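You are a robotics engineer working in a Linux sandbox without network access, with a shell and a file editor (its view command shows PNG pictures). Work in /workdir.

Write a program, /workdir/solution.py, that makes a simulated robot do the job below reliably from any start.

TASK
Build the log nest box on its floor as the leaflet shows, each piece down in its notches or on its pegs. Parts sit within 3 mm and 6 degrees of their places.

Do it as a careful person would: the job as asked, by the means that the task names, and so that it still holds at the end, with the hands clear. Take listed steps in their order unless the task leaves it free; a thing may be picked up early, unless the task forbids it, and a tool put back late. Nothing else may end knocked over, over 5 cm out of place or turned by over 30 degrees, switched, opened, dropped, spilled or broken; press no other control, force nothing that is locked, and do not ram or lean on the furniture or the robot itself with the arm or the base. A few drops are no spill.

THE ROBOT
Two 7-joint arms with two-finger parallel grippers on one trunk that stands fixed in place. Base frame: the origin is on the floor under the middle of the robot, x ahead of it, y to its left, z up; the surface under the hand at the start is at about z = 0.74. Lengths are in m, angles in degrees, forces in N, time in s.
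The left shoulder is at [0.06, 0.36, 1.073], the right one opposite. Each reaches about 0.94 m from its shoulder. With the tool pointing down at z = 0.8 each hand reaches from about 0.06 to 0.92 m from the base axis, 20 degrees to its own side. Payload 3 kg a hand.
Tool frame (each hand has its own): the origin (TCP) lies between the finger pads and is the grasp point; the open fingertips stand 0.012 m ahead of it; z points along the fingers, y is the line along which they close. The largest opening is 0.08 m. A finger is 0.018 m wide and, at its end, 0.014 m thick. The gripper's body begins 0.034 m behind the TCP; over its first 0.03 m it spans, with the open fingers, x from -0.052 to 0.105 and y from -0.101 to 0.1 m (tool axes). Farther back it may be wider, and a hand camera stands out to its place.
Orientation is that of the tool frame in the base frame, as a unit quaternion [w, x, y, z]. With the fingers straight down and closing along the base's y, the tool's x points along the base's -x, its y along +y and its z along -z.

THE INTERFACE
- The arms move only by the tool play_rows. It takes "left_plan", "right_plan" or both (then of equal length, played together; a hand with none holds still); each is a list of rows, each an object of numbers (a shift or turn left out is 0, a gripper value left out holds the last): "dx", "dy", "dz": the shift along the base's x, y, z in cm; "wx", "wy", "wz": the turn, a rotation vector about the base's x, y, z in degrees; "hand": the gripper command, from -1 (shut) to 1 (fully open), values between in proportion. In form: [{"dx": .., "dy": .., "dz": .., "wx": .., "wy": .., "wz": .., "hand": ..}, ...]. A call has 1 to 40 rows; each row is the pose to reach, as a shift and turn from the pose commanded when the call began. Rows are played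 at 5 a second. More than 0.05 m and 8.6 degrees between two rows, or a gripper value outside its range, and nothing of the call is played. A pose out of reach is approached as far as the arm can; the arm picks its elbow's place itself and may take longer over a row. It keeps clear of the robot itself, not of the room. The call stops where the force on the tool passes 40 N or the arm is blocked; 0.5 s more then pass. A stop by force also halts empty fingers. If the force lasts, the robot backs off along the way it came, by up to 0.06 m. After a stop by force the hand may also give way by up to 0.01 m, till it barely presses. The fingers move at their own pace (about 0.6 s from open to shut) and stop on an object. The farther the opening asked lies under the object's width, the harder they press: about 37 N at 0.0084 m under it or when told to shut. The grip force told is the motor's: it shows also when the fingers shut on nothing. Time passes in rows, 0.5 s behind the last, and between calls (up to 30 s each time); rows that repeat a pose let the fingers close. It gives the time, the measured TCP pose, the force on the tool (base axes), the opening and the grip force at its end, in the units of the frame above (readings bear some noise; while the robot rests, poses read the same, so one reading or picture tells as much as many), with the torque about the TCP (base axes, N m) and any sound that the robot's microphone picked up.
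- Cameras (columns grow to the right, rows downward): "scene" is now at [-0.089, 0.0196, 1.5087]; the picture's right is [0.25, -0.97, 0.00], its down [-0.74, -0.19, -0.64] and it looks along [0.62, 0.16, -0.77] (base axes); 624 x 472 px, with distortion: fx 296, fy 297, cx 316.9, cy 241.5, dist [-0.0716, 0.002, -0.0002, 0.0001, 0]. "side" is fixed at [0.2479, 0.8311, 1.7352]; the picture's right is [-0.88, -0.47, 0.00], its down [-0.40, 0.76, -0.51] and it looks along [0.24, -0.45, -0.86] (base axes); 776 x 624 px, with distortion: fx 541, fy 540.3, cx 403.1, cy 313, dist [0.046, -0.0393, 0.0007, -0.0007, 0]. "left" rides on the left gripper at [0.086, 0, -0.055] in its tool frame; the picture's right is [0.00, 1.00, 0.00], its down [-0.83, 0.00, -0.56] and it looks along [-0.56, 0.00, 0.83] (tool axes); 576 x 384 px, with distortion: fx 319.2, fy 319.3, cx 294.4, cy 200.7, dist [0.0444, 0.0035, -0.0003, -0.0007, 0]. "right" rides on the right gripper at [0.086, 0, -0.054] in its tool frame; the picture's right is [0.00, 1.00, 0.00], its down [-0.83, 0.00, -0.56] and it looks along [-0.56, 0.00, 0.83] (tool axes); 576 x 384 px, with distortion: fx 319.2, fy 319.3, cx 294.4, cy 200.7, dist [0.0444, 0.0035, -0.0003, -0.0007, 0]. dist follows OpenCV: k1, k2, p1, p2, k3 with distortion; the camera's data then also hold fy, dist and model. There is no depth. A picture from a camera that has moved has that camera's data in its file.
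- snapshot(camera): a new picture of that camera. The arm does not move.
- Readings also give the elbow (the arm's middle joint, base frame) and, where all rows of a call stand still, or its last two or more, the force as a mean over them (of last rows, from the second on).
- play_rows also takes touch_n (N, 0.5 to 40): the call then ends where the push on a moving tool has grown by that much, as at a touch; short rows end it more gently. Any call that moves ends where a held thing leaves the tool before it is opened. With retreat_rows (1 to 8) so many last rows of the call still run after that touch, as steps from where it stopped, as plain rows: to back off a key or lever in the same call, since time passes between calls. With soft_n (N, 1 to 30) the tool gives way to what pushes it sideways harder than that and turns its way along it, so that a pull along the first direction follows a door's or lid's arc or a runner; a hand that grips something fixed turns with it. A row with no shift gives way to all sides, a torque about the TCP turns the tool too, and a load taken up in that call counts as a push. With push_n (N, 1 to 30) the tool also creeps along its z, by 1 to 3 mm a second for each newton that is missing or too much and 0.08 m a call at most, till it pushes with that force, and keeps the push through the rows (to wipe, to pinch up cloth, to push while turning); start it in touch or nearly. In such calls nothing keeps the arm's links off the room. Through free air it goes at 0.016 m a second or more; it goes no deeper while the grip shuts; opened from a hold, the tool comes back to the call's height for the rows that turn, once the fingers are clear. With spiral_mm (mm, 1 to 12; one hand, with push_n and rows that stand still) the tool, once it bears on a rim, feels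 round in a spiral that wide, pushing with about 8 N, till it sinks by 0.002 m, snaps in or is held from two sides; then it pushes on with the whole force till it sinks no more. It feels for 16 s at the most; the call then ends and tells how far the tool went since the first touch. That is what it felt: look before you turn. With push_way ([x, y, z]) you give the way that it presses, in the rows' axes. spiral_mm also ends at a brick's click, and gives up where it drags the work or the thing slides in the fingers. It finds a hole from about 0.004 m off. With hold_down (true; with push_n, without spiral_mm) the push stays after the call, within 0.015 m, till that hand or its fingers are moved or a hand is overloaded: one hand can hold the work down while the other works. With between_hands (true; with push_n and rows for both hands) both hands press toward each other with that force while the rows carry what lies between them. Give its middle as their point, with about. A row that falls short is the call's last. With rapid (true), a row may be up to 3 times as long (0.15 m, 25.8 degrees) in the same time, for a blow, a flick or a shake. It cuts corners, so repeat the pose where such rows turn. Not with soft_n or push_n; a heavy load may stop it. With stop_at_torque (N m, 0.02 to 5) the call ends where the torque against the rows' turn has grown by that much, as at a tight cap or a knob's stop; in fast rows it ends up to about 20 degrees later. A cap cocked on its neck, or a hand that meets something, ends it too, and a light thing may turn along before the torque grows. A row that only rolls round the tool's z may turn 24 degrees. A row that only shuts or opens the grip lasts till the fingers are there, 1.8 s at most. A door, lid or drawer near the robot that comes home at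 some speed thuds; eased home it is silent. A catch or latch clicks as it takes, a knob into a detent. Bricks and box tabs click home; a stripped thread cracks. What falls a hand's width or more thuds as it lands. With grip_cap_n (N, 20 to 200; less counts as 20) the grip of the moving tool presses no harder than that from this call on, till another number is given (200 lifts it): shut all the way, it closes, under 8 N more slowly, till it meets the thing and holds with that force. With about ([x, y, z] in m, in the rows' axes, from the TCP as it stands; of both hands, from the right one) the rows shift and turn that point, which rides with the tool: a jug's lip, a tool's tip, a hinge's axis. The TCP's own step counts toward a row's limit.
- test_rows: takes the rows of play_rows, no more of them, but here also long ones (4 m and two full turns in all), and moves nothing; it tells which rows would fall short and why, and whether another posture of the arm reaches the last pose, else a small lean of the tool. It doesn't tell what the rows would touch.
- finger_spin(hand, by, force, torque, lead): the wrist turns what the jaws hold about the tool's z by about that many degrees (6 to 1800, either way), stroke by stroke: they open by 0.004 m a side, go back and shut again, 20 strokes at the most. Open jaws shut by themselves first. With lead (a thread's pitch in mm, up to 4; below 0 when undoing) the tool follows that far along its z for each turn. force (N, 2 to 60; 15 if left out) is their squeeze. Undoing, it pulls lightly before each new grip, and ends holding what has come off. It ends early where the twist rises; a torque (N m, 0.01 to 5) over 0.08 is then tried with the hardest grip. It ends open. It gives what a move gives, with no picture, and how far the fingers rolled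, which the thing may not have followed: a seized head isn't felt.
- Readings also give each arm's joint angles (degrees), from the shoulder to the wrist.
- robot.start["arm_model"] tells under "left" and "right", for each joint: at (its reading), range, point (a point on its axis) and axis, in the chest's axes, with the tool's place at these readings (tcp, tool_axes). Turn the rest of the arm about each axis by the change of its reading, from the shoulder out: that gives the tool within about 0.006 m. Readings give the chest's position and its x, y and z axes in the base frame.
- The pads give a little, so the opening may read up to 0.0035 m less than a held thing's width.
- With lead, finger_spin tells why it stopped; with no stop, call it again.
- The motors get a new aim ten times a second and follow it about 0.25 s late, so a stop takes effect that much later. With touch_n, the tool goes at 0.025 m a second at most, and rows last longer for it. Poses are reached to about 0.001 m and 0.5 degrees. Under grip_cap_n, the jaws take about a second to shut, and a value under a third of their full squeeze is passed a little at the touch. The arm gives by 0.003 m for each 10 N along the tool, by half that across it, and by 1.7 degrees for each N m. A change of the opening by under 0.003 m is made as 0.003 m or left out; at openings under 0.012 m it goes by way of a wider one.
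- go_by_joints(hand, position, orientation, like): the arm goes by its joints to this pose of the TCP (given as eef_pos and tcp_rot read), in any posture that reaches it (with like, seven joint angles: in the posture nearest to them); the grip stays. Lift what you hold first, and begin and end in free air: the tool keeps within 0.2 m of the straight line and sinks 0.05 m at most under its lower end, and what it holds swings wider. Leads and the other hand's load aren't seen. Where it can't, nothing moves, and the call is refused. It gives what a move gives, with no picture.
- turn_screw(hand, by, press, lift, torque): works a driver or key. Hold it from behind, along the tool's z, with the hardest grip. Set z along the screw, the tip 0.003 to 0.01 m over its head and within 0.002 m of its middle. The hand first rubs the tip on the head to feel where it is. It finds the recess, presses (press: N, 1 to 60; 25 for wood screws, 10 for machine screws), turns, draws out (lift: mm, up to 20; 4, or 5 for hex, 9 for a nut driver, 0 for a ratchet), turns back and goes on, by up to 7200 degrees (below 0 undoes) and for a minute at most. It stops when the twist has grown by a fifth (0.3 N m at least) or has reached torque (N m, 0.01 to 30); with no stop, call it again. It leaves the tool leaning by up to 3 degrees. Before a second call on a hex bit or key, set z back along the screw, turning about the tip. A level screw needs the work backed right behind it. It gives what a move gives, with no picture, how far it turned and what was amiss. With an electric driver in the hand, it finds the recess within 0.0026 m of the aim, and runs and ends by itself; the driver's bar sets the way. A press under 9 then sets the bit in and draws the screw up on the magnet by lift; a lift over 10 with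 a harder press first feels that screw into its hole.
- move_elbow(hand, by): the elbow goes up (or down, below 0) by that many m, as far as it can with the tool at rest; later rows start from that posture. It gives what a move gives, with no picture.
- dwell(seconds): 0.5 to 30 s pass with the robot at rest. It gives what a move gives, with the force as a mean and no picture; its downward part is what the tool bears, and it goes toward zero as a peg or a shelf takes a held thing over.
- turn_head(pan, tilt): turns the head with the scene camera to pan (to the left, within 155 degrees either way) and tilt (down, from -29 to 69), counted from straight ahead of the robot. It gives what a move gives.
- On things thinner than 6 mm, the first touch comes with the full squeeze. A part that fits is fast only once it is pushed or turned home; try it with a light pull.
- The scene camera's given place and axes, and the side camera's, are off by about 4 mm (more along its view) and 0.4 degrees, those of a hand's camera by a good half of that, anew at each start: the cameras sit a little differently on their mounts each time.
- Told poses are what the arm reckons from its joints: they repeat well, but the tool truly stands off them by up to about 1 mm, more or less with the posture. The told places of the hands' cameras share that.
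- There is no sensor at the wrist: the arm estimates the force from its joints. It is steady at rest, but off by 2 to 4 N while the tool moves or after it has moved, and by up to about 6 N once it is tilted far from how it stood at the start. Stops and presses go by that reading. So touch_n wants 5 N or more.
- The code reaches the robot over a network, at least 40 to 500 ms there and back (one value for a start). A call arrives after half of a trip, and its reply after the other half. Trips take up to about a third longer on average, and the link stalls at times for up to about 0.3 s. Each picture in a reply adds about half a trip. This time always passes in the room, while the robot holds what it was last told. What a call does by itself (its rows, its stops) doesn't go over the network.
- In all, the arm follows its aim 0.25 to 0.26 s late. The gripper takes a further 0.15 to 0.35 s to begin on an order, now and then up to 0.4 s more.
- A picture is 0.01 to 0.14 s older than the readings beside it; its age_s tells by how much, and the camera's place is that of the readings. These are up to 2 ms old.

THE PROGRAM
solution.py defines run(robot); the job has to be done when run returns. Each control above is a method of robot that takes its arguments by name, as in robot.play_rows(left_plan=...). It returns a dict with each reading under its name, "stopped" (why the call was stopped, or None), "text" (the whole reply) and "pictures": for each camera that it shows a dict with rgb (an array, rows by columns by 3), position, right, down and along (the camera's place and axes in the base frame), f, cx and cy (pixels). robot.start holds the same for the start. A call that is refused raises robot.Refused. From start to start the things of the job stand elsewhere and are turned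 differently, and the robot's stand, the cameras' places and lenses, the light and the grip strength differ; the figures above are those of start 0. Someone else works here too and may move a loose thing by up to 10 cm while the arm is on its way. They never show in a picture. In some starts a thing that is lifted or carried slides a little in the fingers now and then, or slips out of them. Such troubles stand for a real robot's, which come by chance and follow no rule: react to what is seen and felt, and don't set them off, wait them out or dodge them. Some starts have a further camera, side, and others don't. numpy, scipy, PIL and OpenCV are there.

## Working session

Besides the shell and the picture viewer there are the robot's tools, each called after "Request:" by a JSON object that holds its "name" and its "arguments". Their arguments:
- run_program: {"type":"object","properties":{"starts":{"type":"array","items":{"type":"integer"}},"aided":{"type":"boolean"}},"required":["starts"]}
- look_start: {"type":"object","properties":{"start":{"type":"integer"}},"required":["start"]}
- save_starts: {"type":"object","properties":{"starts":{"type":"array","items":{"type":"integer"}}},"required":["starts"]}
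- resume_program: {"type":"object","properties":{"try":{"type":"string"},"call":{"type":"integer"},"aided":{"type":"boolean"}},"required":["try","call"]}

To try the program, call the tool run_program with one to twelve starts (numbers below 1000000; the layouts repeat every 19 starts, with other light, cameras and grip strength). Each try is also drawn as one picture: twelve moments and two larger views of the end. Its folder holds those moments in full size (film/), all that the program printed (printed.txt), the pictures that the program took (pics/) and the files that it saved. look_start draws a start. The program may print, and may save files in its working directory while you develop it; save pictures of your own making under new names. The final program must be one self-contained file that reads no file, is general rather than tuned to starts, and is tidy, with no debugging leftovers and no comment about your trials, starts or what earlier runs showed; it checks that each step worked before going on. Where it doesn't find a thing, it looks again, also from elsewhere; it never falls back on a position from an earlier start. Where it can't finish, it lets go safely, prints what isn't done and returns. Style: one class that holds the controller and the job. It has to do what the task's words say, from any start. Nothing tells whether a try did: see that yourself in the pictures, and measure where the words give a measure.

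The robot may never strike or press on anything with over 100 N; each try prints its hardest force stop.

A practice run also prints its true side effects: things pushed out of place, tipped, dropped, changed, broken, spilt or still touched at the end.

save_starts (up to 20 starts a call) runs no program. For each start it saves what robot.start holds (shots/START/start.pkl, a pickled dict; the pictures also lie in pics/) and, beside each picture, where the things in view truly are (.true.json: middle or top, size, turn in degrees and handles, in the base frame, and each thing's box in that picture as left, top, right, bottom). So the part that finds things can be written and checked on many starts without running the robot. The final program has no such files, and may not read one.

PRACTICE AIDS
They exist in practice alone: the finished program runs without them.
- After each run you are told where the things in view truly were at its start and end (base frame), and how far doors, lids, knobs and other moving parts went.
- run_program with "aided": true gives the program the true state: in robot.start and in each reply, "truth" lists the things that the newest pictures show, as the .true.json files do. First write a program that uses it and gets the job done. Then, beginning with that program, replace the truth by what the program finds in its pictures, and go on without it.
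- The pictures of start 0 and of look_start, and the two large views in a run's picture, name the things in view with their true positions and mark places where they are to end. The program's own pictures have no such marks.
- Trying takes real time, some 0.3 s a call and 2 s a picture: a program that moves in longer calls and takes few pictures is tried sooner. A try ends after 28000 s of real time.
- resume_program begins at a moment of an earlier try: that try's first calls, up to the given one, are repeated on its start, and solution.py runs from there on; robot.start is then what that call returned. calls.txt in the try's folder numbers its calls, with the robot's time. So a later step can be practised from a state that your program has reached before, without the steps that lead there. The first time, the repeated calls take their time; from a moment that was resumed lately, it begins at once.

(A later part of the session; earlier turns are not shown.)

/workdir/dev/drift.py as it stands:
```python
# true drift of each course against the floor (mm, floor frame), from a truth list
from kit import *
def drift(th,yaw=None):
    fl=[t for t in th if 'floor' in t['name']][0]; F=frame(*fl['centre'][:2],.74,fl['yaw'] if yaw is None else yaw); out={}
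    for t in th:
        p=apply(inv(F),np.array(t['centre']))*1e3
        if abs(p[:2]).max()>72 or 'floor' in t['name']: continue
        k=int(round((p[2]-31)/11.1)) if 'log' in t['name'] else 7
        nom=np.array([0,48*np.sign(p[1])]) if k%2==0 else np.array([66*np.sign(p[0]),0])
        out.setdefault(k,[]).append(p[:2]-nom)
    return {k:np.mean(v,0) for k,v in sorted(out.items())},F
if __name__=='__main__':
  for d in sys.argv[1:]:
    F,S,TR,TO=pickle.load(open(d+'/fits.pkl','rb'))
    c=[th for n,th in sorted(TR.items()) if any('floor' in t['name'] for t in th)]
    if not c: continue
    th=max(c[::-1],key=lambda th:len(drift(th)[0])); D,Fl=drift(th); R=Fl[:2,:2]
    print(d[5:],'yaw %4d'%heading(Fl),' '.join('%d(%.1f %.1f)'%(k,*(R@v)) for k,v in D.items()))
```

View /workdir/v/a.png

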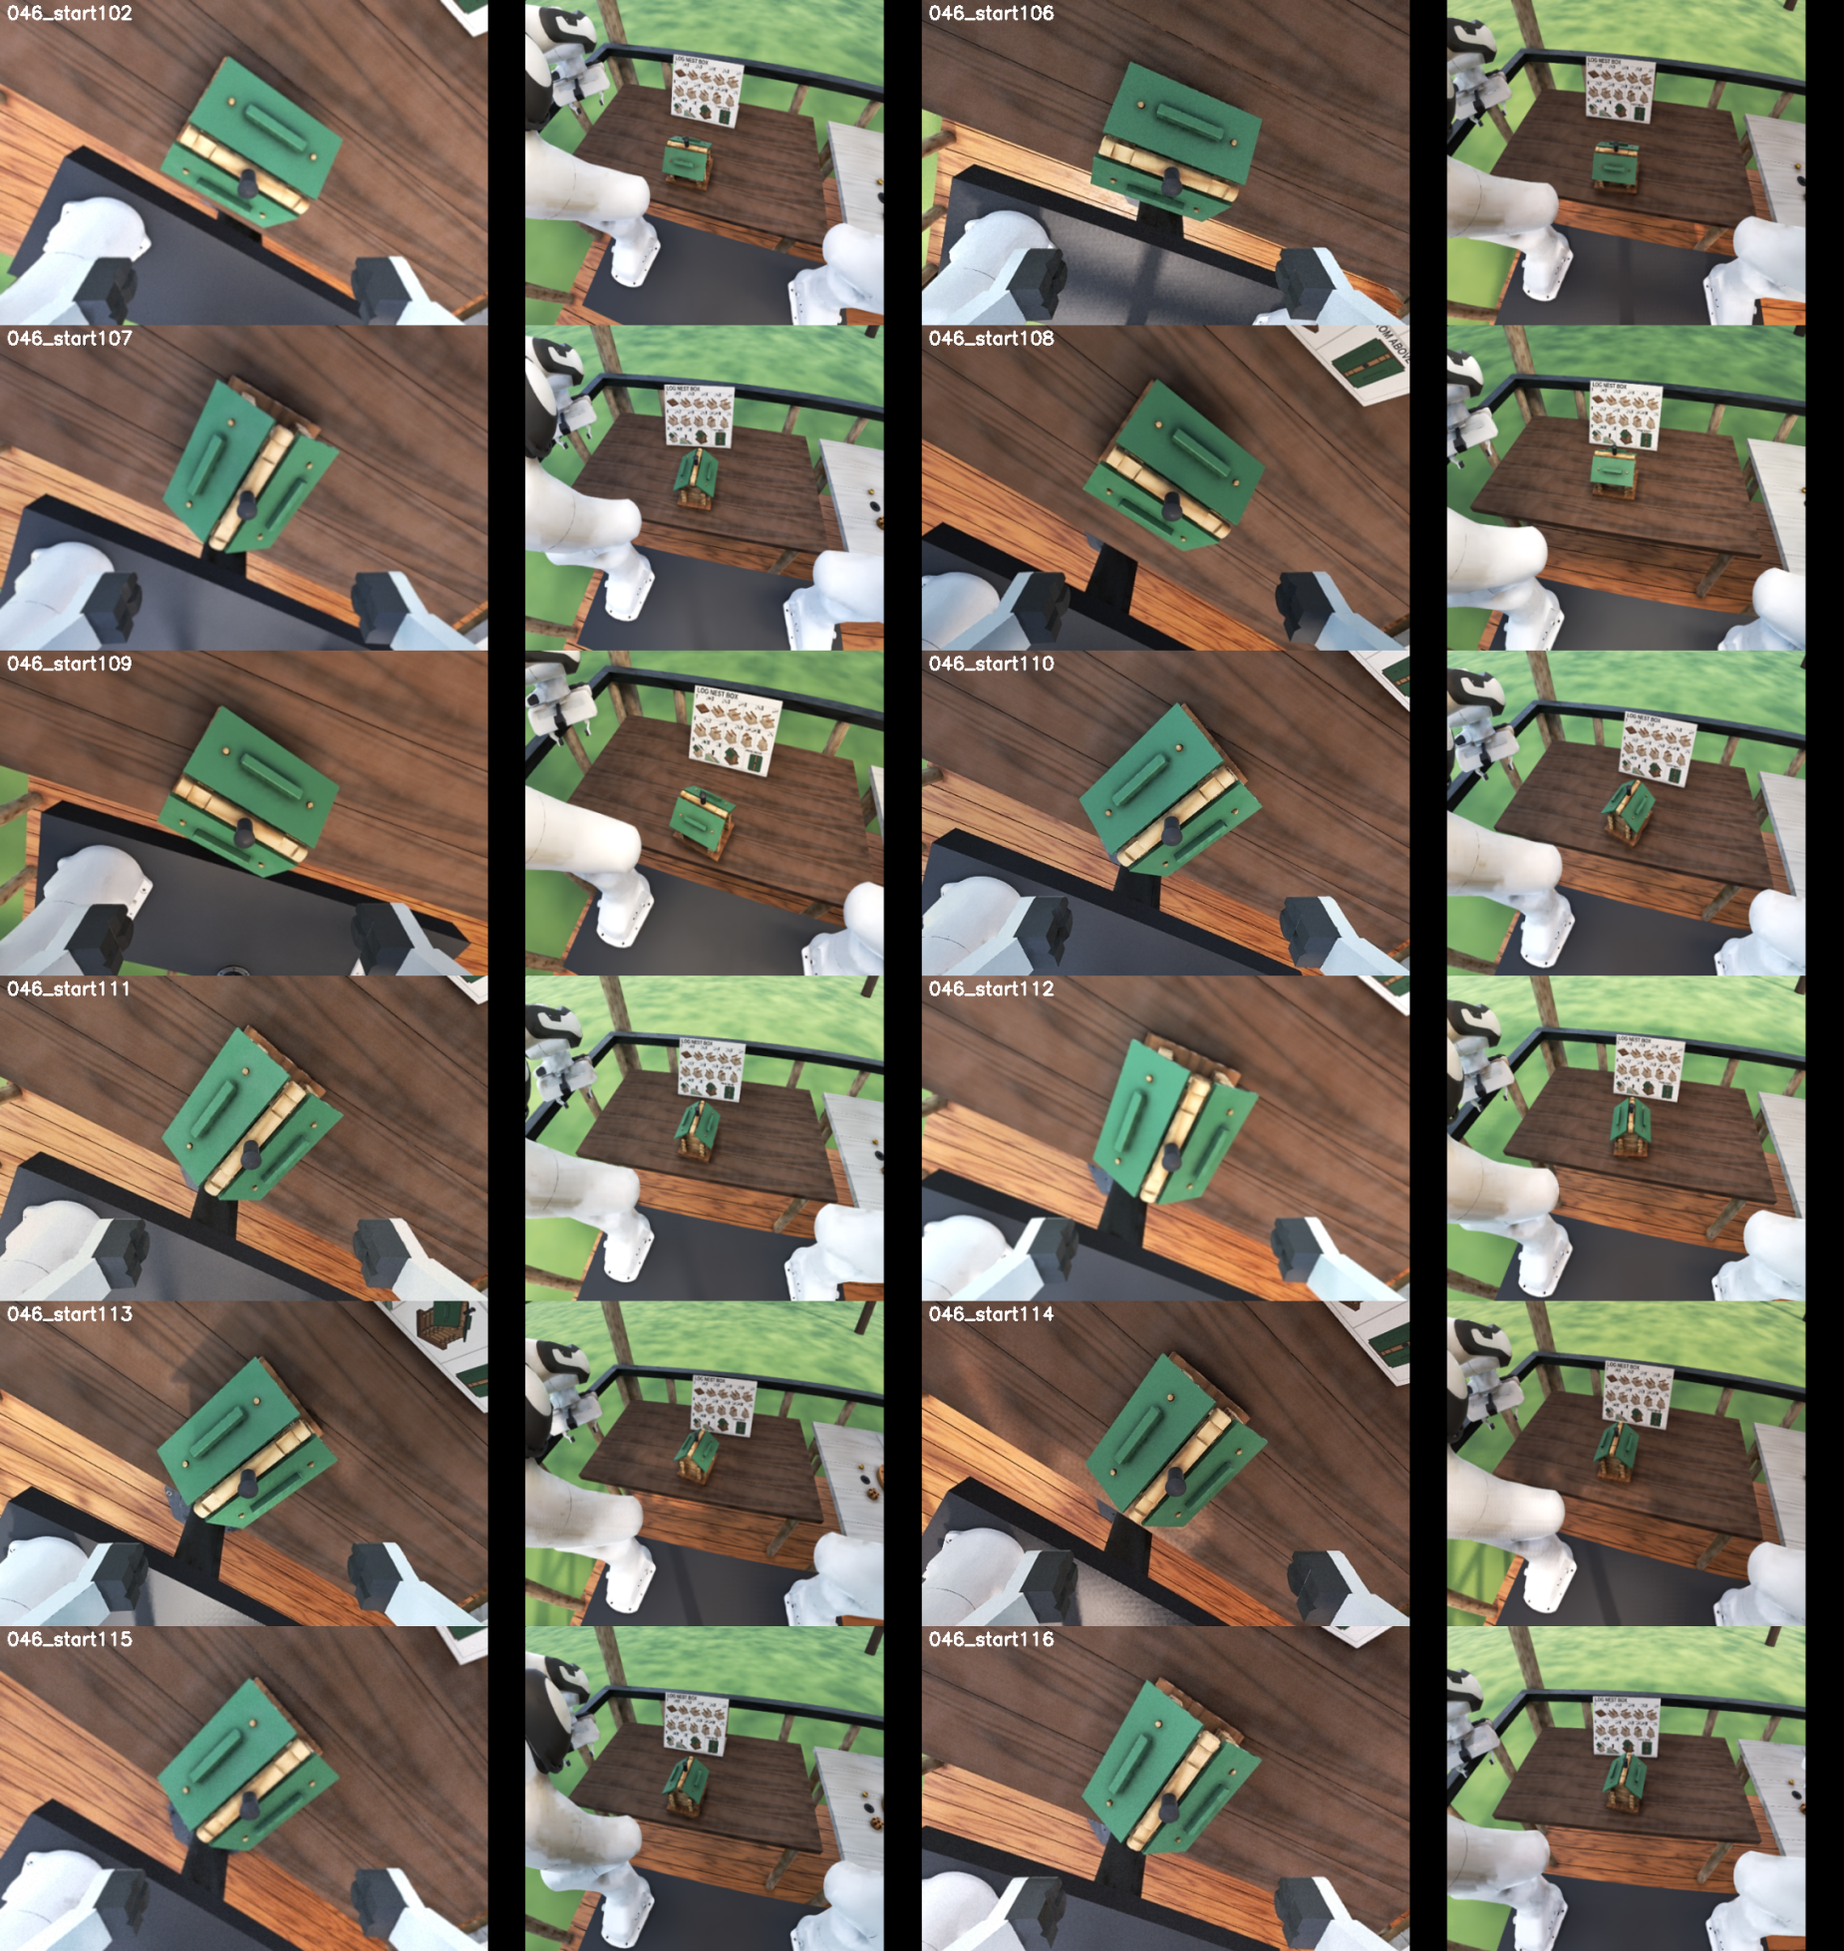

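```bash
cd /workdir; ls runs/046_start111 runs/046_start111/pics | head -40; sed -n 1,30p runs/046_start111/log.txt | cut -c1-260; sed -n 38,46p runs/046_start111/calls.txt | cut -c1-300; cat dev/t25.py
```

```text
runs/046_start111:
calls.txt
film
film.png
fits.pkl
log.txt
pics
printed.txt
solution.py

runs/046_start111/pics:
000_left.json
000_left.png
000_right.json
000_right.png
000_scene.json
000_scene.png
000_side.json
000_side.png
004_left.json
004_left.png
006_left.json
006_left.png
009_left.json
009_left.png
011_left.json
011_left.png
014_left.json
014_left.png
016_left.json
016_left.png
019_left.json
019_left.png
022_right.json
022_right.png
025_right.json
025_right.png
027_right.json
027_right.png
030_right.json
[30 48s] mounts [-0.4  1.9 -0.9  0.   0.1 -0.1] [-1.1  0.2 -0.5  0.2  0.1 -0. ]
[39 95s] mounts [-0.7  1.4 -1.2 -0.   0.1 -0.1] [-1.5  0.1 -0.8  0.2  0.1 -0. ]
[39 95s] survey from 0 house 0 {'gable': 2, 'short log': 6, 'long log': 8, 'ridge': 1, 'roof': 2, 'chimney': 1} [0.84 0.86 0.86 0.87] 22s
[40 95s] == step 1 build_in left long log [0.375 0.502] -> [0.522 0.215] cost 7.8 open 38 grip [-18.    0.    4.5   0.    0.    0. ] 6s
[42 110s]    fit long log [-0.6 -0.3  0.1  0.   0.  -0. ] like 0.81 agr 0.84 amt 274 rolled 0.58
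[43 114s] STOP left stopped in row 16 (left hand): the force on the tool passed its limit at 40 N (the readings are from after the stop); the commanded pose is now the measured one [0.376, 0.5209, 0.7745] [-0.1, -0.6, 3.9] 0.0383 {}
[43 114s] PRINT Piece 1: the left hand met something.
[61 146s] UNWIND left [-20.5, -21.0, -19.7, 135.7, -5.7, 80.2, 5.9]
[75 166s] survey from 45 house 0 {'gable': 2, 'roof': 2, 'long log': 8, 'short log': 6, 'ridge': 1, 'chimney': 1} [0.84 0.85 0.87 0.87] 20s
[77 193s] == step 1 build_in left long log [0.402 0.578] -> [0.522 0.215] cost 7.2 open 38 grip [-18.    0.    4.5   0.    0.    0. ] 4s
[79 196s]    fit long log [ 0.3  0.1 -0.2 -0.   0.  -0. ] like 0.92 agr 0.93 amt 284 rolled 0.72
[85 211s]    search long log [ 0.6 -0.3  0.1 -0.   0.2  0.3] agr 0.64
[85 211s]    fit floor [ 0.1  0.3 -0.6 -0.  -0.  -0. ] like 0.78 agr 0.78 amt 383 
[87 215s]    search long log [ 0.7 -0.1  0.  -0.1  0.3  0.2] agr 0.72
[87 215s]    fit floor [ 0.2 -0.1 -0.  -0.  -0.   0.1] like 0.72 agr 0.75 amt 194 
[88 219s]    lower short 0.07 dF [1.2 1.3 0.4] w 0.0212 err [-0.1  1.1  0.1 -0.2 -0.1 -0.1]
[91 223s]    fit floor [ 0.2  0.1 -0.5  0.  -0.1 -0. ] like 0.84 agr 0.84 amt 536 
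[91 223s]    fit long log [-2.  -0.1  2.2  0.   0.8 -0.1] like 0.81 agr 0.83 amt 280 rolled 0.63
[92 223s] == step 2 build_in left long log [0.524 0.421] -> [0.513 0.119] cost 8.0 open 32 grip [-18.    0.    4.5   0.    0.    0. ] 4s
[94 232s]    fit long log [ 0.3  0.3 -0.  -0.   0.  -0.1] like 0.91 agr 0.92 amt 284 rolled 0.70
[100 247s]    search long log [ 0.5 -0.3  0.2  0.  -0.3  0.4] agr 0.66
[100 247s]    fit floor [-0.3 -0.5 -0.5 -0.   0.  -0. ] like 0.72 agr 0.76 amt 475 
[102 251s]    search long log [ 0.4 -0.2  0.5 -0.1 -0.4  0.4] agr 0.77
[102 251s]    fit floor [ 0.2 -0.4 -0.4 -0.  -0.  -0.1] like 0.82 agr 0.83 amt 191 
[103 256s]    lower short 0.47 dF [-3.   0.6  3. ] w 0.0212 err [ 0.3  0.2  0.5  0.1 -0.2  0.1]
[106 260s]    fit floor [-0.1  0.5 -0.2 -0.  -0.   0.1] like 0.85 agr 0.84 amt 644 
[106 260s]    fit long log [-1.1 -0.6  2.8 -0.5  0.8 -0.1] like 0.81 agr 0.83 amt 287 rolled 0.63
[107 260s] == step 3 build_in left short log [ 0.475 -0.057] -> [0.583 0.161] cost 6.7 open 38 grip [-3.   0.   4.5  0.   0.   0. ] 3s
[109 267s]    fit short log [-0.5 -0.6  0.2  0.   0.   0.2] like 0.89 agr 0.90 amt 273 rolled 0.61
[115 280s]    search short log [ 0.1 -0.1  0.1 -0.   0.2  0.1] agr 0.61
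38 94.8 s play_rows
39 95.1 s snapshot
40 104.1 s test_rows
41 109.6 s play_rows
42 109.9 s snapshot
43 114.2 s play_rows
44 115.7 s play_rows
45 118.1 s play_rows
46 123.1 s play_rows
# offsets of the upper parts against the floor in the last views (mm, floor frame)
from kit import *
from drift import drift
for d in sys.argv[1:]:
    F,S,TR,TO=pickle.load(open(d+'/fits.pkl','rb')); PM=picmap(d)
    fs=[f for f in F if isinstance(f[5],str) and sum(k=='chimney' and p[2,3]>.9 for k,p in f[4])]
    V=[]
    for n,h,pose,w,scene,_ in fs:
        v=loadview(PM[n],w*1e-3); v.pose=pose; V.append(v)
    sc=[make_part(*p) for p in fs[0][4]]; H=sc[:21]
    fit(V,[(H,HOUSE)],sc,(5,3,2,2))
    fit(V,[(H[:5],PLAY)]+[([p],IN_PLACE) for p in H[13:]],sc,(4,3,2,2,2))
    print(d,len(V),'views; floor yaw %.0f'%heading(H[0].pose), 'floor agr %.2f %d'%agreement(V,H[0],sc))
    for p,(k,pl) in zip(H[13:],STEPS[12:]):
        mid=(p.shape.low+p.shape.high)/2
        e=(apply(inv(H[0].pose)@p.pose,mid)-apply(pl,mid))*1e3
        a=np.degrees(np.arccos(np.clip((inv(H[0].pose)@p.pose)[:3,2]@pl[:3,2],-1,1)))
        print('   %-9s'%k,e.round(1),'|%.1f|'%norm(e),'ang %.1f tilt %.1f'%(apart(inv(H[0].pose)@p.pose,pl)[1],a),'agr %.2f %d'%agreement(V,p,sc))
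    c=[th for n,th in sorted(TR.items()) if any('floor' in t['name'] for t in th)]
    if c:
        th=max(c[::-1],key=lambda th:len(drift(th)[0])); D,Fl=drift(th); R=H[0].pose[:2,:2].T@Fl[:2,:2]
        print('   truth',' '.join('%d(%.1f %.1f)'%(k,*(R@v)) for k,v in D.items() if k>4))
```

```bash
cd /workdir; ls v | head -60; ls start0 start0/pics; python dev/ov.py runs/046_start111 42 2>&1 | tail -3; cat dev/ov.py
```

```text
a.png
b.png
c.png
leaf.png
leaf0.png
leaf1.png
sc0.png
sc12.png
sc18.png
sc6.png
start0:
pics

start0/pics:
000_left.json
000_left.png
000_right.json
000_right.png
000_scene.json
000_scene.png
000_side.json
000_side.png
# overlays of logged fits: ov.py rundir n n n ...
from kit import *
d=sys.argv[1]; F,S,*_=pickle.load(open(d+"/fits.pkl","rb")); ims=[]; PM=picmap(d); ns=[int(a) for a in sys.argv[2:]]
for n in ns:
    f=[f for f in F if f[0]==n]
    if not f: ims.append(cv2.resize(load(PM[n])['rgb'],(1152,768))); continue
    n,h,pose,w,scene,before=f[-1]; v=loadview(PM[n],w*1e-3); v.pose=pose
    im=overlay(v,[make_part(*p) for p in scene],2); cv2.putText(im,str(n),(10,30),0,1,(255,255,255),2); ims.append(im)
tile(ims,min(len(ns),2 if len(ns)<5 else 3),'v/a.png',0.75 if len(ns)<5 else .55)
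```

View /workdir/start0/pics/000_scene.png

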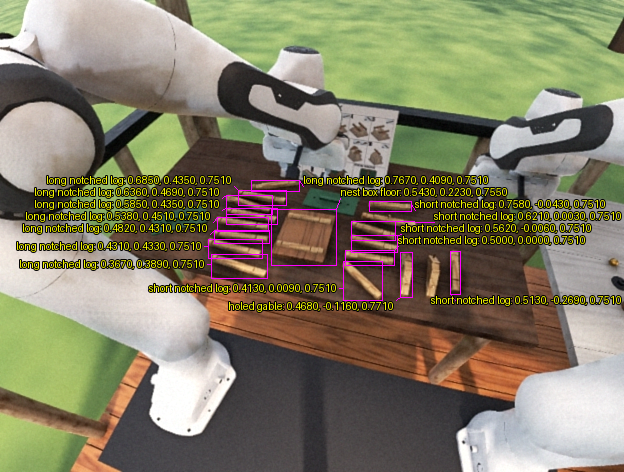

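View /workdir/v/leaf1.png

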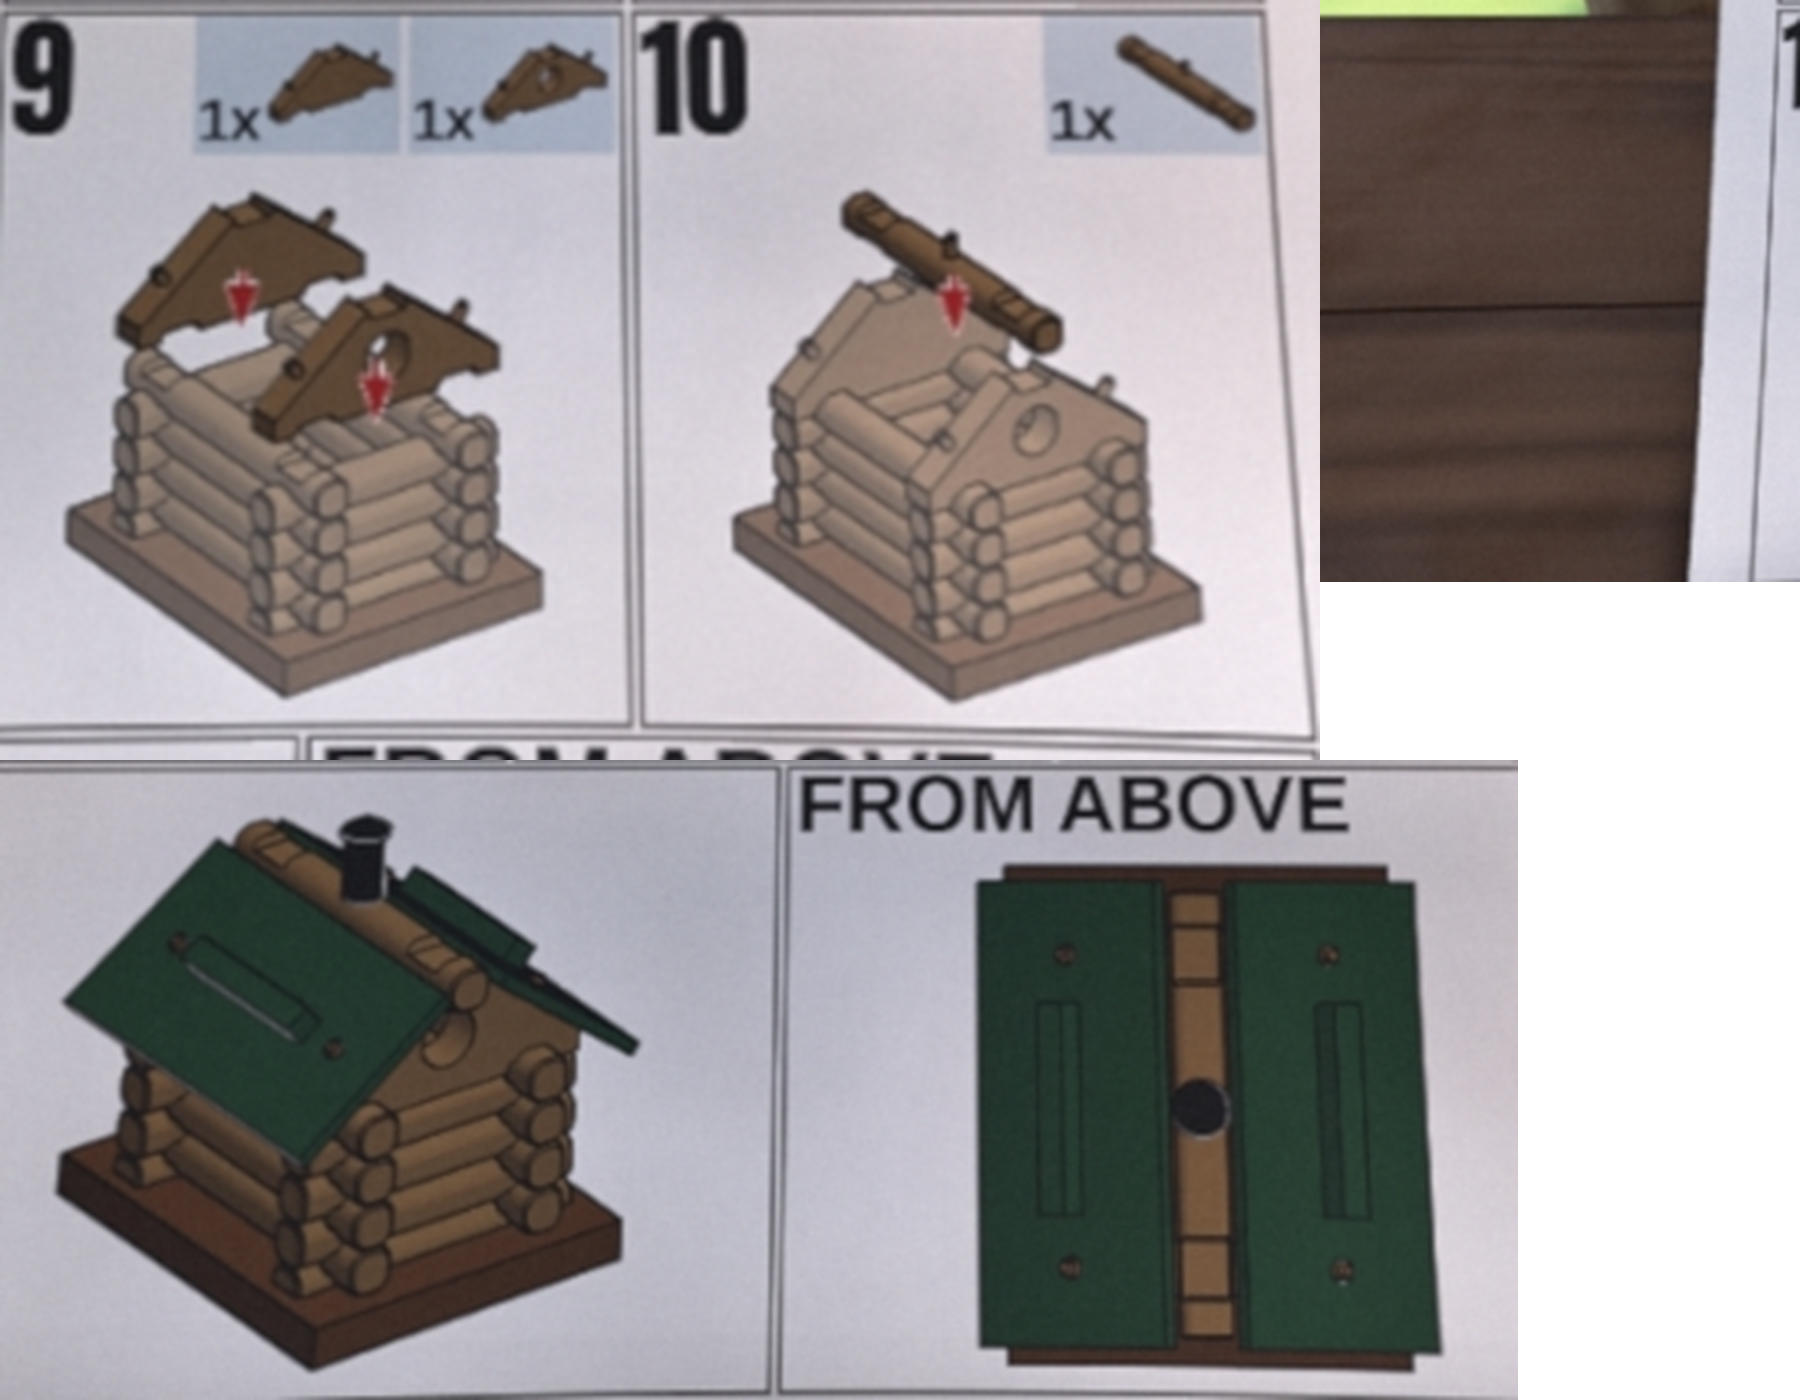

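View /workdir/v/a.png

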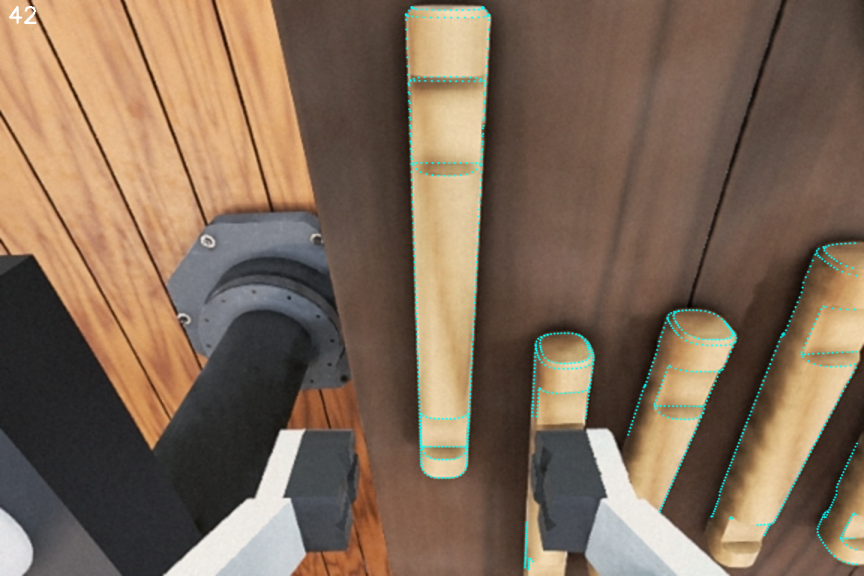

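```bash
cd /workdir; grep -n "step 10" runs/046_start106/log.txt | head -3; awk '/== step 9 /{f=1} f{print} /PRINT Piece 10/{exit}' runs/046_start106/log.txt | cut -c1-220; cat src/z_dev.py
```

```text
90:[192 441s] == step 10 build_in right long log [0.32  0.393] -> [0.374 0.146] cost 8.7 open 38 grip [-30.    0.    4.5   0.    0.    0. ] 1s
102:[238 550s] == step 10 fetch left long log [0.374 0.146] -> [0.6   0.332] cost 14.0 open 38 grip [-18.   -0.7   5.9   7.    0.    0. ] 1s
107:[276 629s] == step 10 build_in left long log [0.6   0.413] -> [0.374 0.145] cost 8.2 open 38 grip [-40.    0.    4.5   0.    0.    0. ] 1s
[175 400s] == step 9 build_in left long log [0.647 0.402] -> [0.47  0.148] cost 7.4 open 38 grip [-18.    0.    4.5   0.    0.    0. ] 1s
[177 406s]    fit long log [-0.1  0.6  0.4 -0.  -0.  -0.1] like 0.88 agr 0.89 amt 288 rolled 0.67
[183 422s]    search long log [ 0.1 -0.2  0.2  0.1  0.1  0.2] agr 0.67
[183 422s]    fit floor [ 0.   0.1  0.7  0.  -0.  -0.2] like 0.73 agr 0.78 amt 750 
[185 425s]    search long log [ 0.5 -0.2 -0.1  0.1  0.5  0.1] agr 0.72
[185 425s]    fit floor [-0.1 -0.3  0.7 -0.  -0.1  0. ] like 0.40 agr 0.69 amt 560 
[186 429s]    lower short 0.36 dF [-0.7 -0.8  1.5] w 0.0211 err [-0.4  0.2  0.3  0.1  0.2 -0.1]
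[189 433s]    fit floor [ 0.4  0.1 -0.2  0.  -0.   0. ] like 0.80 agr 0.83 amt 882 
[189 433s]    fit long log [-2.5 -0.6  2.9  0.3  1.3 -0.4] like 0.83 agr 0.85 amt 271 rolled 0.64
[191 441s] UNWIND left [-20.5, -21.0, -19.7, 135.7, -5.8, 80.1, 5.6]
[192 441s] == step 10 build_in right long log [0.32  0.393] -> [0.374 0.146] cost 8.7 open 38 grip [-30.    0.    4.5   0.    0.    0. ] 1s
[194 450s]    fit long log [-0.7  0.   0.1 -0.   0.   0. ] like 0.92 agr 0.93 amt 280 rolled 0.72
[200 463s]    search long log [-0.2  0.6 -1.  -0.3  1.2 -0.1] agr 0.78
[200 463s]    fit floor [-1.   0.8  0.7 -0.  -0.   0.1] like 0.28 agr 0.62 amt 921 
[202 466s]    search long log [-0.4  0.4 -1.  -0.1  1.1 -0.3] agr 0.82
[202 466s]    fit floor [-0.2  0.2  0.9 -0.1 -0.  -0. ] like 0.23 agr 0.58 amt 602 
[203 470s]    lower short 2.58 dF [-0.2 -0.8  5.7] w 0.0211 err [ 0.4  0.   2.9  0.  -0.6  0.1]
[206 475s]    fit floor [ 1.  -0.7 -0.4 -0.   0.1 -0.2] like 0.67 agr 0.67 amt 1010 
[206 475s]    fit long log [-1.4 -0.7  7.2 -0.1  2.5  1.1] like 0.66 agr 0.67 amt 283 rolled 0.59
[206 475s] PRINT Piece 10: the long log does not sit in its place.


# ======== development hook (not part of the final program)
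def run(robot):
    import pickle, time, traceback, os, builtins
    LOG = open('log.txt', 'w'); FITS = []; N = [0]; T = [0.0]; STATES = []; TRUTH = {}; TOOLS = {}
    def log(*a):
        builtins.print('[%d %.0fs]' % (N[0], T[0]), *a, file=LOG, flush=True)
    class Proxy:
        start = robot.start if 'arm_model' in robot.start else {**pickle.load(open('/workdir/shots/0/start.pkl', 'rb')), **robot.start}
        Refused = robot.Refused
        def __getattr__(s, name):
            def call(**k):
                N[0] += 1
                o = getattr(robot, name)(**k)
                T[0] = o.get('time', T[0])
                if name == 'test_rows':
                    if any('fall short' in q for q in o): log('TEST', o['text'][:300])
                elif name != 'snapshot':
                    h = 'left' if 'left_plan' in k or k.get('hand') == 'left' else 'right'
                    TOOLS[N[0]] = (h, o[h + '_eef_pos'], o[h + '_tcp_rot'], o[h + '_width'], o[h + '_force'], o[h + '_joint angles'])
                    if name == 'go_by_joints': log('UNWIND', h, o[h + '_joint angles'])
                    if o['stopped'] or 'sound' in o['text'].lower() or 'heard' in o['text'].lower(): log('STOP', h, o['stopped'], o[h + '_eef_pos'], o[h + '_force'], o[h + '_width'], {q: v for q, v in o.items() if 'sound' in q or 'hear' in q})
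                    if o[h + '_elbow'][2] < 1.05: log('low elbow', h, o[h + '_elbow'], o[h + '_joint angles'])
                elif 'truth' in o: TRUTH[N[0]] = o['truth']
                return o
            return call
    g = globals()
    def tw(T): return np.array2string(untwist(T) * [1e3, 1e3, 1e3, 57.3, 57.3, 57.3], precision=1, suppress_small=True, max_line_width=200)
    def state(s): return {k: ([(p.kind, p.pose.copy()) for p in v] if k in ('house', 'loose', 'fixtures') else np.packbits(v > 0) if k == 'ground' else dict(v)) for k, v in vars(s).items() if k in ('house', 'loose', 'fixtures', 'ground', 'mounts') and v is not None}
    def dump(): pickle.dump((FITS, STATES, TRUTH, TOOLS), open('fits.pkl', 'wb'))
    real_fit = fit; QUIET = [0]
    def my_fit(views, bodies, scene, radii, mounts=None):
        before = [b[0][0].pose.copy() for b in bodies]
        real_fit(views, bodies, scene, radii, mounts)
        if mounts: log('mounts', *(tw(m) for m in mounts.values()))
        if len(views) == 1 and views[0].light.shape[0] > 300 and not QUIET[0]:
            FITS.append((views[0].n, views[0].hand, views[0].pose, views[0].width, [(p.kind, p.pose.copy()) for p in (scene + [q for b in bodies for q in b[0] if all(q is not r for r in scene)])], before))
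            for (parts, sp), b in zip(bodies, before):
                sa = np.array([agreement(views, p, scene) for p in parts]); p = parts[0]
                log('   fit', p.kind, tw(inv(b) @ p.pose), 'like %.2f' % likeness(views, p, scene), 'agr %.2f amt %d' % (sa[:, 0] @ sa[:, 1] / (sa[:, 1].sum() + 1e-6), sa[:, 1].sum()),
                    'rolled %.2f' % likeness(views, changed(p, pose=p.pose @ frame(roll=90)), without(scene, p)) if p.kind in LOGS else '')
    g['fit'] = my_fit
    real_search = fit_held
    def my_search(view, part, *a):
        views = [view]; b = part.pose.copy(); real_search(view, part, *a); log('   search', part.kind, tw(inv(b) @ part.pose), 'agr %.2f' % agreement(views, part, [])[0])
        FITS.append((views[0].n, views[0].hand, views[0].pose, views[0].width, [(part.kind, part.pose.copy())], [b]))
    g['fit_held'] = my_search
    rng = np.random.default_rng(int(abs(robot.start['left_eef_pos'][0]) * 1e4) + DEV_SEED)
    DEV_TOPPLE = list(TOPPLE)
    DROPS = {int(rng.choice(steps)): rng.uniform(*share) for steps, share in DEV_DROPS}
    class Dev(NestBoxBuilder):
        drop = None
        def look(s, hand):
            v = super().look(hand); v.n = N[0]; v.width = s.width(hand); return v
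        def survey(s):
            n = N[0]; t = time.process_time()
            try: super().survey()
            finally:
                log('survey from', n, 'house', len(s.house) - 1, dict(Counter(p.kind for p in s.loose)), np.sort([getattr(p, 'likeness', 1) for p in s.loose])[:4].round(2), '%.0fs' % (time.process_time() - t))
                for p in s.loose:
                    if askew(p) or lie_of(p) is not UPRIGHT: log('   fallen', p.kind, tw(p.pose), 'askew' if askew(p) else 'lying', '%.2f' % p.likeness)
        def plan_next(s):
            STATES.append((N[0], state(s))); dump()
            if len(s.house) > DEV_STOP: raise KeyError('stop')
            if DEV_SHOVE:
                kind, lean = DEV_SHOVE.pop(0); real, tips = slides, fingertips
                g['slides'] = lambda p: real(p)[-6:]; g['fingertips'] = lambda p: (t for t in tips(p) if t[1] == lean)
                try: plan = next(filter(None, (s.plan_shove(p) for p in sorted(s.loose, key=lambda p: -distance(p, s.house[0])) if p.kind == kind)))
                finally: g['slides'], g['fingertips'] = real, tips
                log('== test shove', plan.hand, kind, plan.start[:2, 3].round(3), '->', plan.goal[:2, 3].round(3), tw(plan.grip @ DOWN)); return plan
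            if DEV_TOPPLE:
                while DEV_TOPPLE:
                    kind = DEV_TOPPLE.pop()
                    plan = next(filter(None, (s.plan_aside(p) for p in s.loose if p.kind == kind and lie_of(p) is UPRIGHT)))
                    s.pick(plan); h = plan.hand; s.travel(h, raised(plan.goal, 90) @ plan.grip); a = rng.choice([-1, 1])
                    s.play(h, [raised(plan.goal, 90 - 3 * k) @ frame(roll=a * 7 * k) @ plan.grip for k in range(9)])
                    s.held = None; s.set_fingers(h, 50); s.play(h, [raised(plan.goal, 66 + 8 * k) @ frame(roll=a * 7 * (8 - k)) @ plan.grip for k in range(9)])
                    plan.part.pose = plan.goal @ frame(roll=90); s.loose.append(plan.part); log('DROP', kind, plan.goal[:2, 3].round(3))
                DEV_TOPPLE.clear(); raise RuntimeError('toppled')
            t = time.process_time(); plan = super().plan_next()
            log('== step', len(s.house), plan.act.__name__, plan.hand, plan.part.kind, plan.part.pose[:2, 3].round(3), '->', plan.goal[:2, 3].round(3), 'cost %.1f open %d' % (plan.cost, plan.opening), 'grip', tw(plan.grip @ DOWN), '%.0fs' % (time.process_time() - t))
            s.drop = DROPS.pop(len(s.house), None) if plan.act.__name__ == 'build_in' else None
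            return plan
        def travel(s, hand, goal, *a, **k):
            if s.drop is not None and s.held:
                poses = s.route(hand, s.tool(hand), goal, s.held); share, s.drop = s.drop, None
                s.play(hand, [s.tool(hand)] + poses[:int(len(poses) * share)]); log('DROP', s.held.part.kind, s.tool(hand)[:3, 3].round(3))
                a = rng.uniform(3, 7) * rng.choice([-1, 1]); s.play(hand, [s.tool(hand) @ frame(roll=k * a) for k in (1, 2, 3, 4)])
                s.set_fingers(hand, s.held.width + 10)
                s.set_fingers(hand, 0)
            super().travel(hand, goal, *a, **k)
        def around(s):
            f = s.house[0].pose; h = s.nearer_hand(f[:3, 3]); b = s.polar(h, f)[0]; cloud = cloud_of(s.scene())
            poses = [frame(*f[:2, 3], cloud_of(s.house)[:, 2].max() + 0.2, b + yaw) @ frame(-0.08, pitch=8) @ DOWN for yaw in (125, 40, 0, -40, -125)]
            return s.look_from(h, [p for p in poses if s.berth(h, p, 80, cloud)[0] < 3])
        def look_from(s, hand, poses):
            V = super().look_from(hand, poses)
            for v in V: FITS.append((v.n, v.hand, v.pose, v.width, [(p.kind, p.pose.copy()) for p in s.scene()], 'view')) if QUIET[0] else 0
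            return V
        def plumb(s):
            QUIET[0] = 1
            try:
                super().plumb(); R = s.house[0].pose[:2, :2]
                log('PLUMB', len(s.house) - 1, 'aim base', (R @ s.aim[:2, 3] * 1e3).round(2), 'yaw %.2f' % heading(s.aim), 'stray', (R @ s.strays[-1][:2] * 1e3).round(2) if s.strays else None)
                if len(s.house) - 1 in DEV_AROUND: s.around()
            finally: QUIET[0] = 0
        def finish(s):
            QUIET[0] = 1
            if len(s.house) > 20 and DEV_AROUND: s.around()
            super().finish()
        def lower(s, goal, *a):
            h = s.held.hand; f0 = np.array(s.readings[h + '_force']); super().lower(goal, *a); r = s.shortfall(goal)
            log('   lower short %.2f' % r, 'dF', (s.readings[h + '_force'] - f0).round(1), 'w', s.readings[h + '_width'], 'err', tw(inv(goal) @ s.tool(h) @ inv(s.held.seat))); return r
        def seat_on(s, goal, *a):
            r = super().seat_on(goal, *a)
            if s.held.part.kind in PRESSES: log('   seat', r, '%.2f' % s.shortfall(goal), s.readings['stopped'], [l for l in s.readings['text'].splitlines() if 'first touch' in l])
            return r
    job = Dev(Proxy()); t0 = time.time()
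    g['print'] = lambda *a: (log('PRINT', *a), builtins.print('[%d]' % N[0], *a))
    if DEV_RESUME:
        st = [q for k, q in pickle.load(open('/workdir/runs/%s/fits.pkl' % DEV_RESUME[0], 'rb'))[1] if k <= DEV_RESUME[1]][-1]
        job.calibrated = True; job.mounts = st['mounts']; job.house, job.loose, job.fixtures = ([make_part(*p) for p in st[k]] for k in ('house', 'loose', 'fixtures'))
        job.ground = np.unpackbits(st['ground'])[:GRID[..., 0].size].reshape(GRID.shape[:2]).astype(np.float32)
    try:
        if DEV_RESUME: job.survey()
        job.build(); job.finish()
    except Exception: log(traceback.format_exc()); builtins.print(traceback.format_exc()[-300:])
    STATES.append((N[0], state(job))); dump()
    builtins.print('built', len(job.house) - 1, 'real %.0f' % (time.time() - t0))


DEV_SEED = 0
DEV_AROUND = (99,)
DEV_RESUME = None
DEV_STOP = 99
TOPPLE = []
DEV_SHOVE = []
DEV_DROPS = []
```

```bash
cd /workdir; python dev/ov.py runs/046_start106 200 202 206 189 2>&1 | tail -3; grep -h "lower short" runs/04[356]*/log.txt | awk '{print $5}' | sort -n | awk '{a[int($1*2)/2]++} END{for(k in a) print k, a[k]}' | sort -n; cat dev/t47.py
```

```text
-1 1
-0.5 12
0 287
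0.5 294
1 131
1.5 28
2 6
2.5 7
3 5
3.5 2
4 3
4.5 3
5 2
6 1
6.5 1
7 1
7.5 1
8.5 1
9 1
10 2
11 1
11.5 1
12.5 2
13 1
13.5 2
14 1
15 1
17 2
17.5 1
18 1
19 1
20.5 1
22.5 2
23 1
23.5 3
24 1
27 1
27.5 1
28 2
29 1
# last shortfall before release against the fit after release
import sys,re,numpy as np,collections
R=collections.defaultdict(list)
for d in sys.argv[1:]:
    L=open(d+'/log.txt').read().splitlines(); kind=None; low=None
    for l in L:
        if m:=re.search(r'== step \d+ (\w+) \w+ ([a-z ]+) \[',l): kind=m[2] if m[1]=='build_in' else None; low=None; stop=False
        elif 'STOP' in l: stop=True
        elif 'search' in l: stop=False
        elif m:=re.search(r'lower short (\S+) dF \[(.*?)\]',l): low=(float(m[1]),np.array(m[2].split(),float),stop)
        elif kind and low and (m:=re.search(r'fit %s \[(.*?)\] like (\S+)'%kind,l)):
            R[kind].append((low[0],low[1][2],low[2],*np.array(m[1].split(),float),float(m[2]),d[5:],l.split()[0])); low=None
for k,r in R.items():
    A=np.array([x[:10] for x in r],float)
    print(k,len(r),'short pct',np.percentile(A[:,0],[1,10,50,90,97,100]).round(1),'stop %.2f'%A[:,2].mean(),'dFz',np.percentile(A[:,1],[10,50,90]).round(1),'like',np.percentile(A[:,9],[0,1,5,50]).round(2),'|roll|',np.percentile(abs(A[:,6]),[50,95,100]).round(1),'dz',np.percentile(A[:,5],[1,50,99]).round(1))
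    if k=='gable':
        for x in sorted(r,key=lambda x:-x[0])[:12]: print('    ',x[0],x[1],x[2],np.array(x[3:10]),*x[10:])
```

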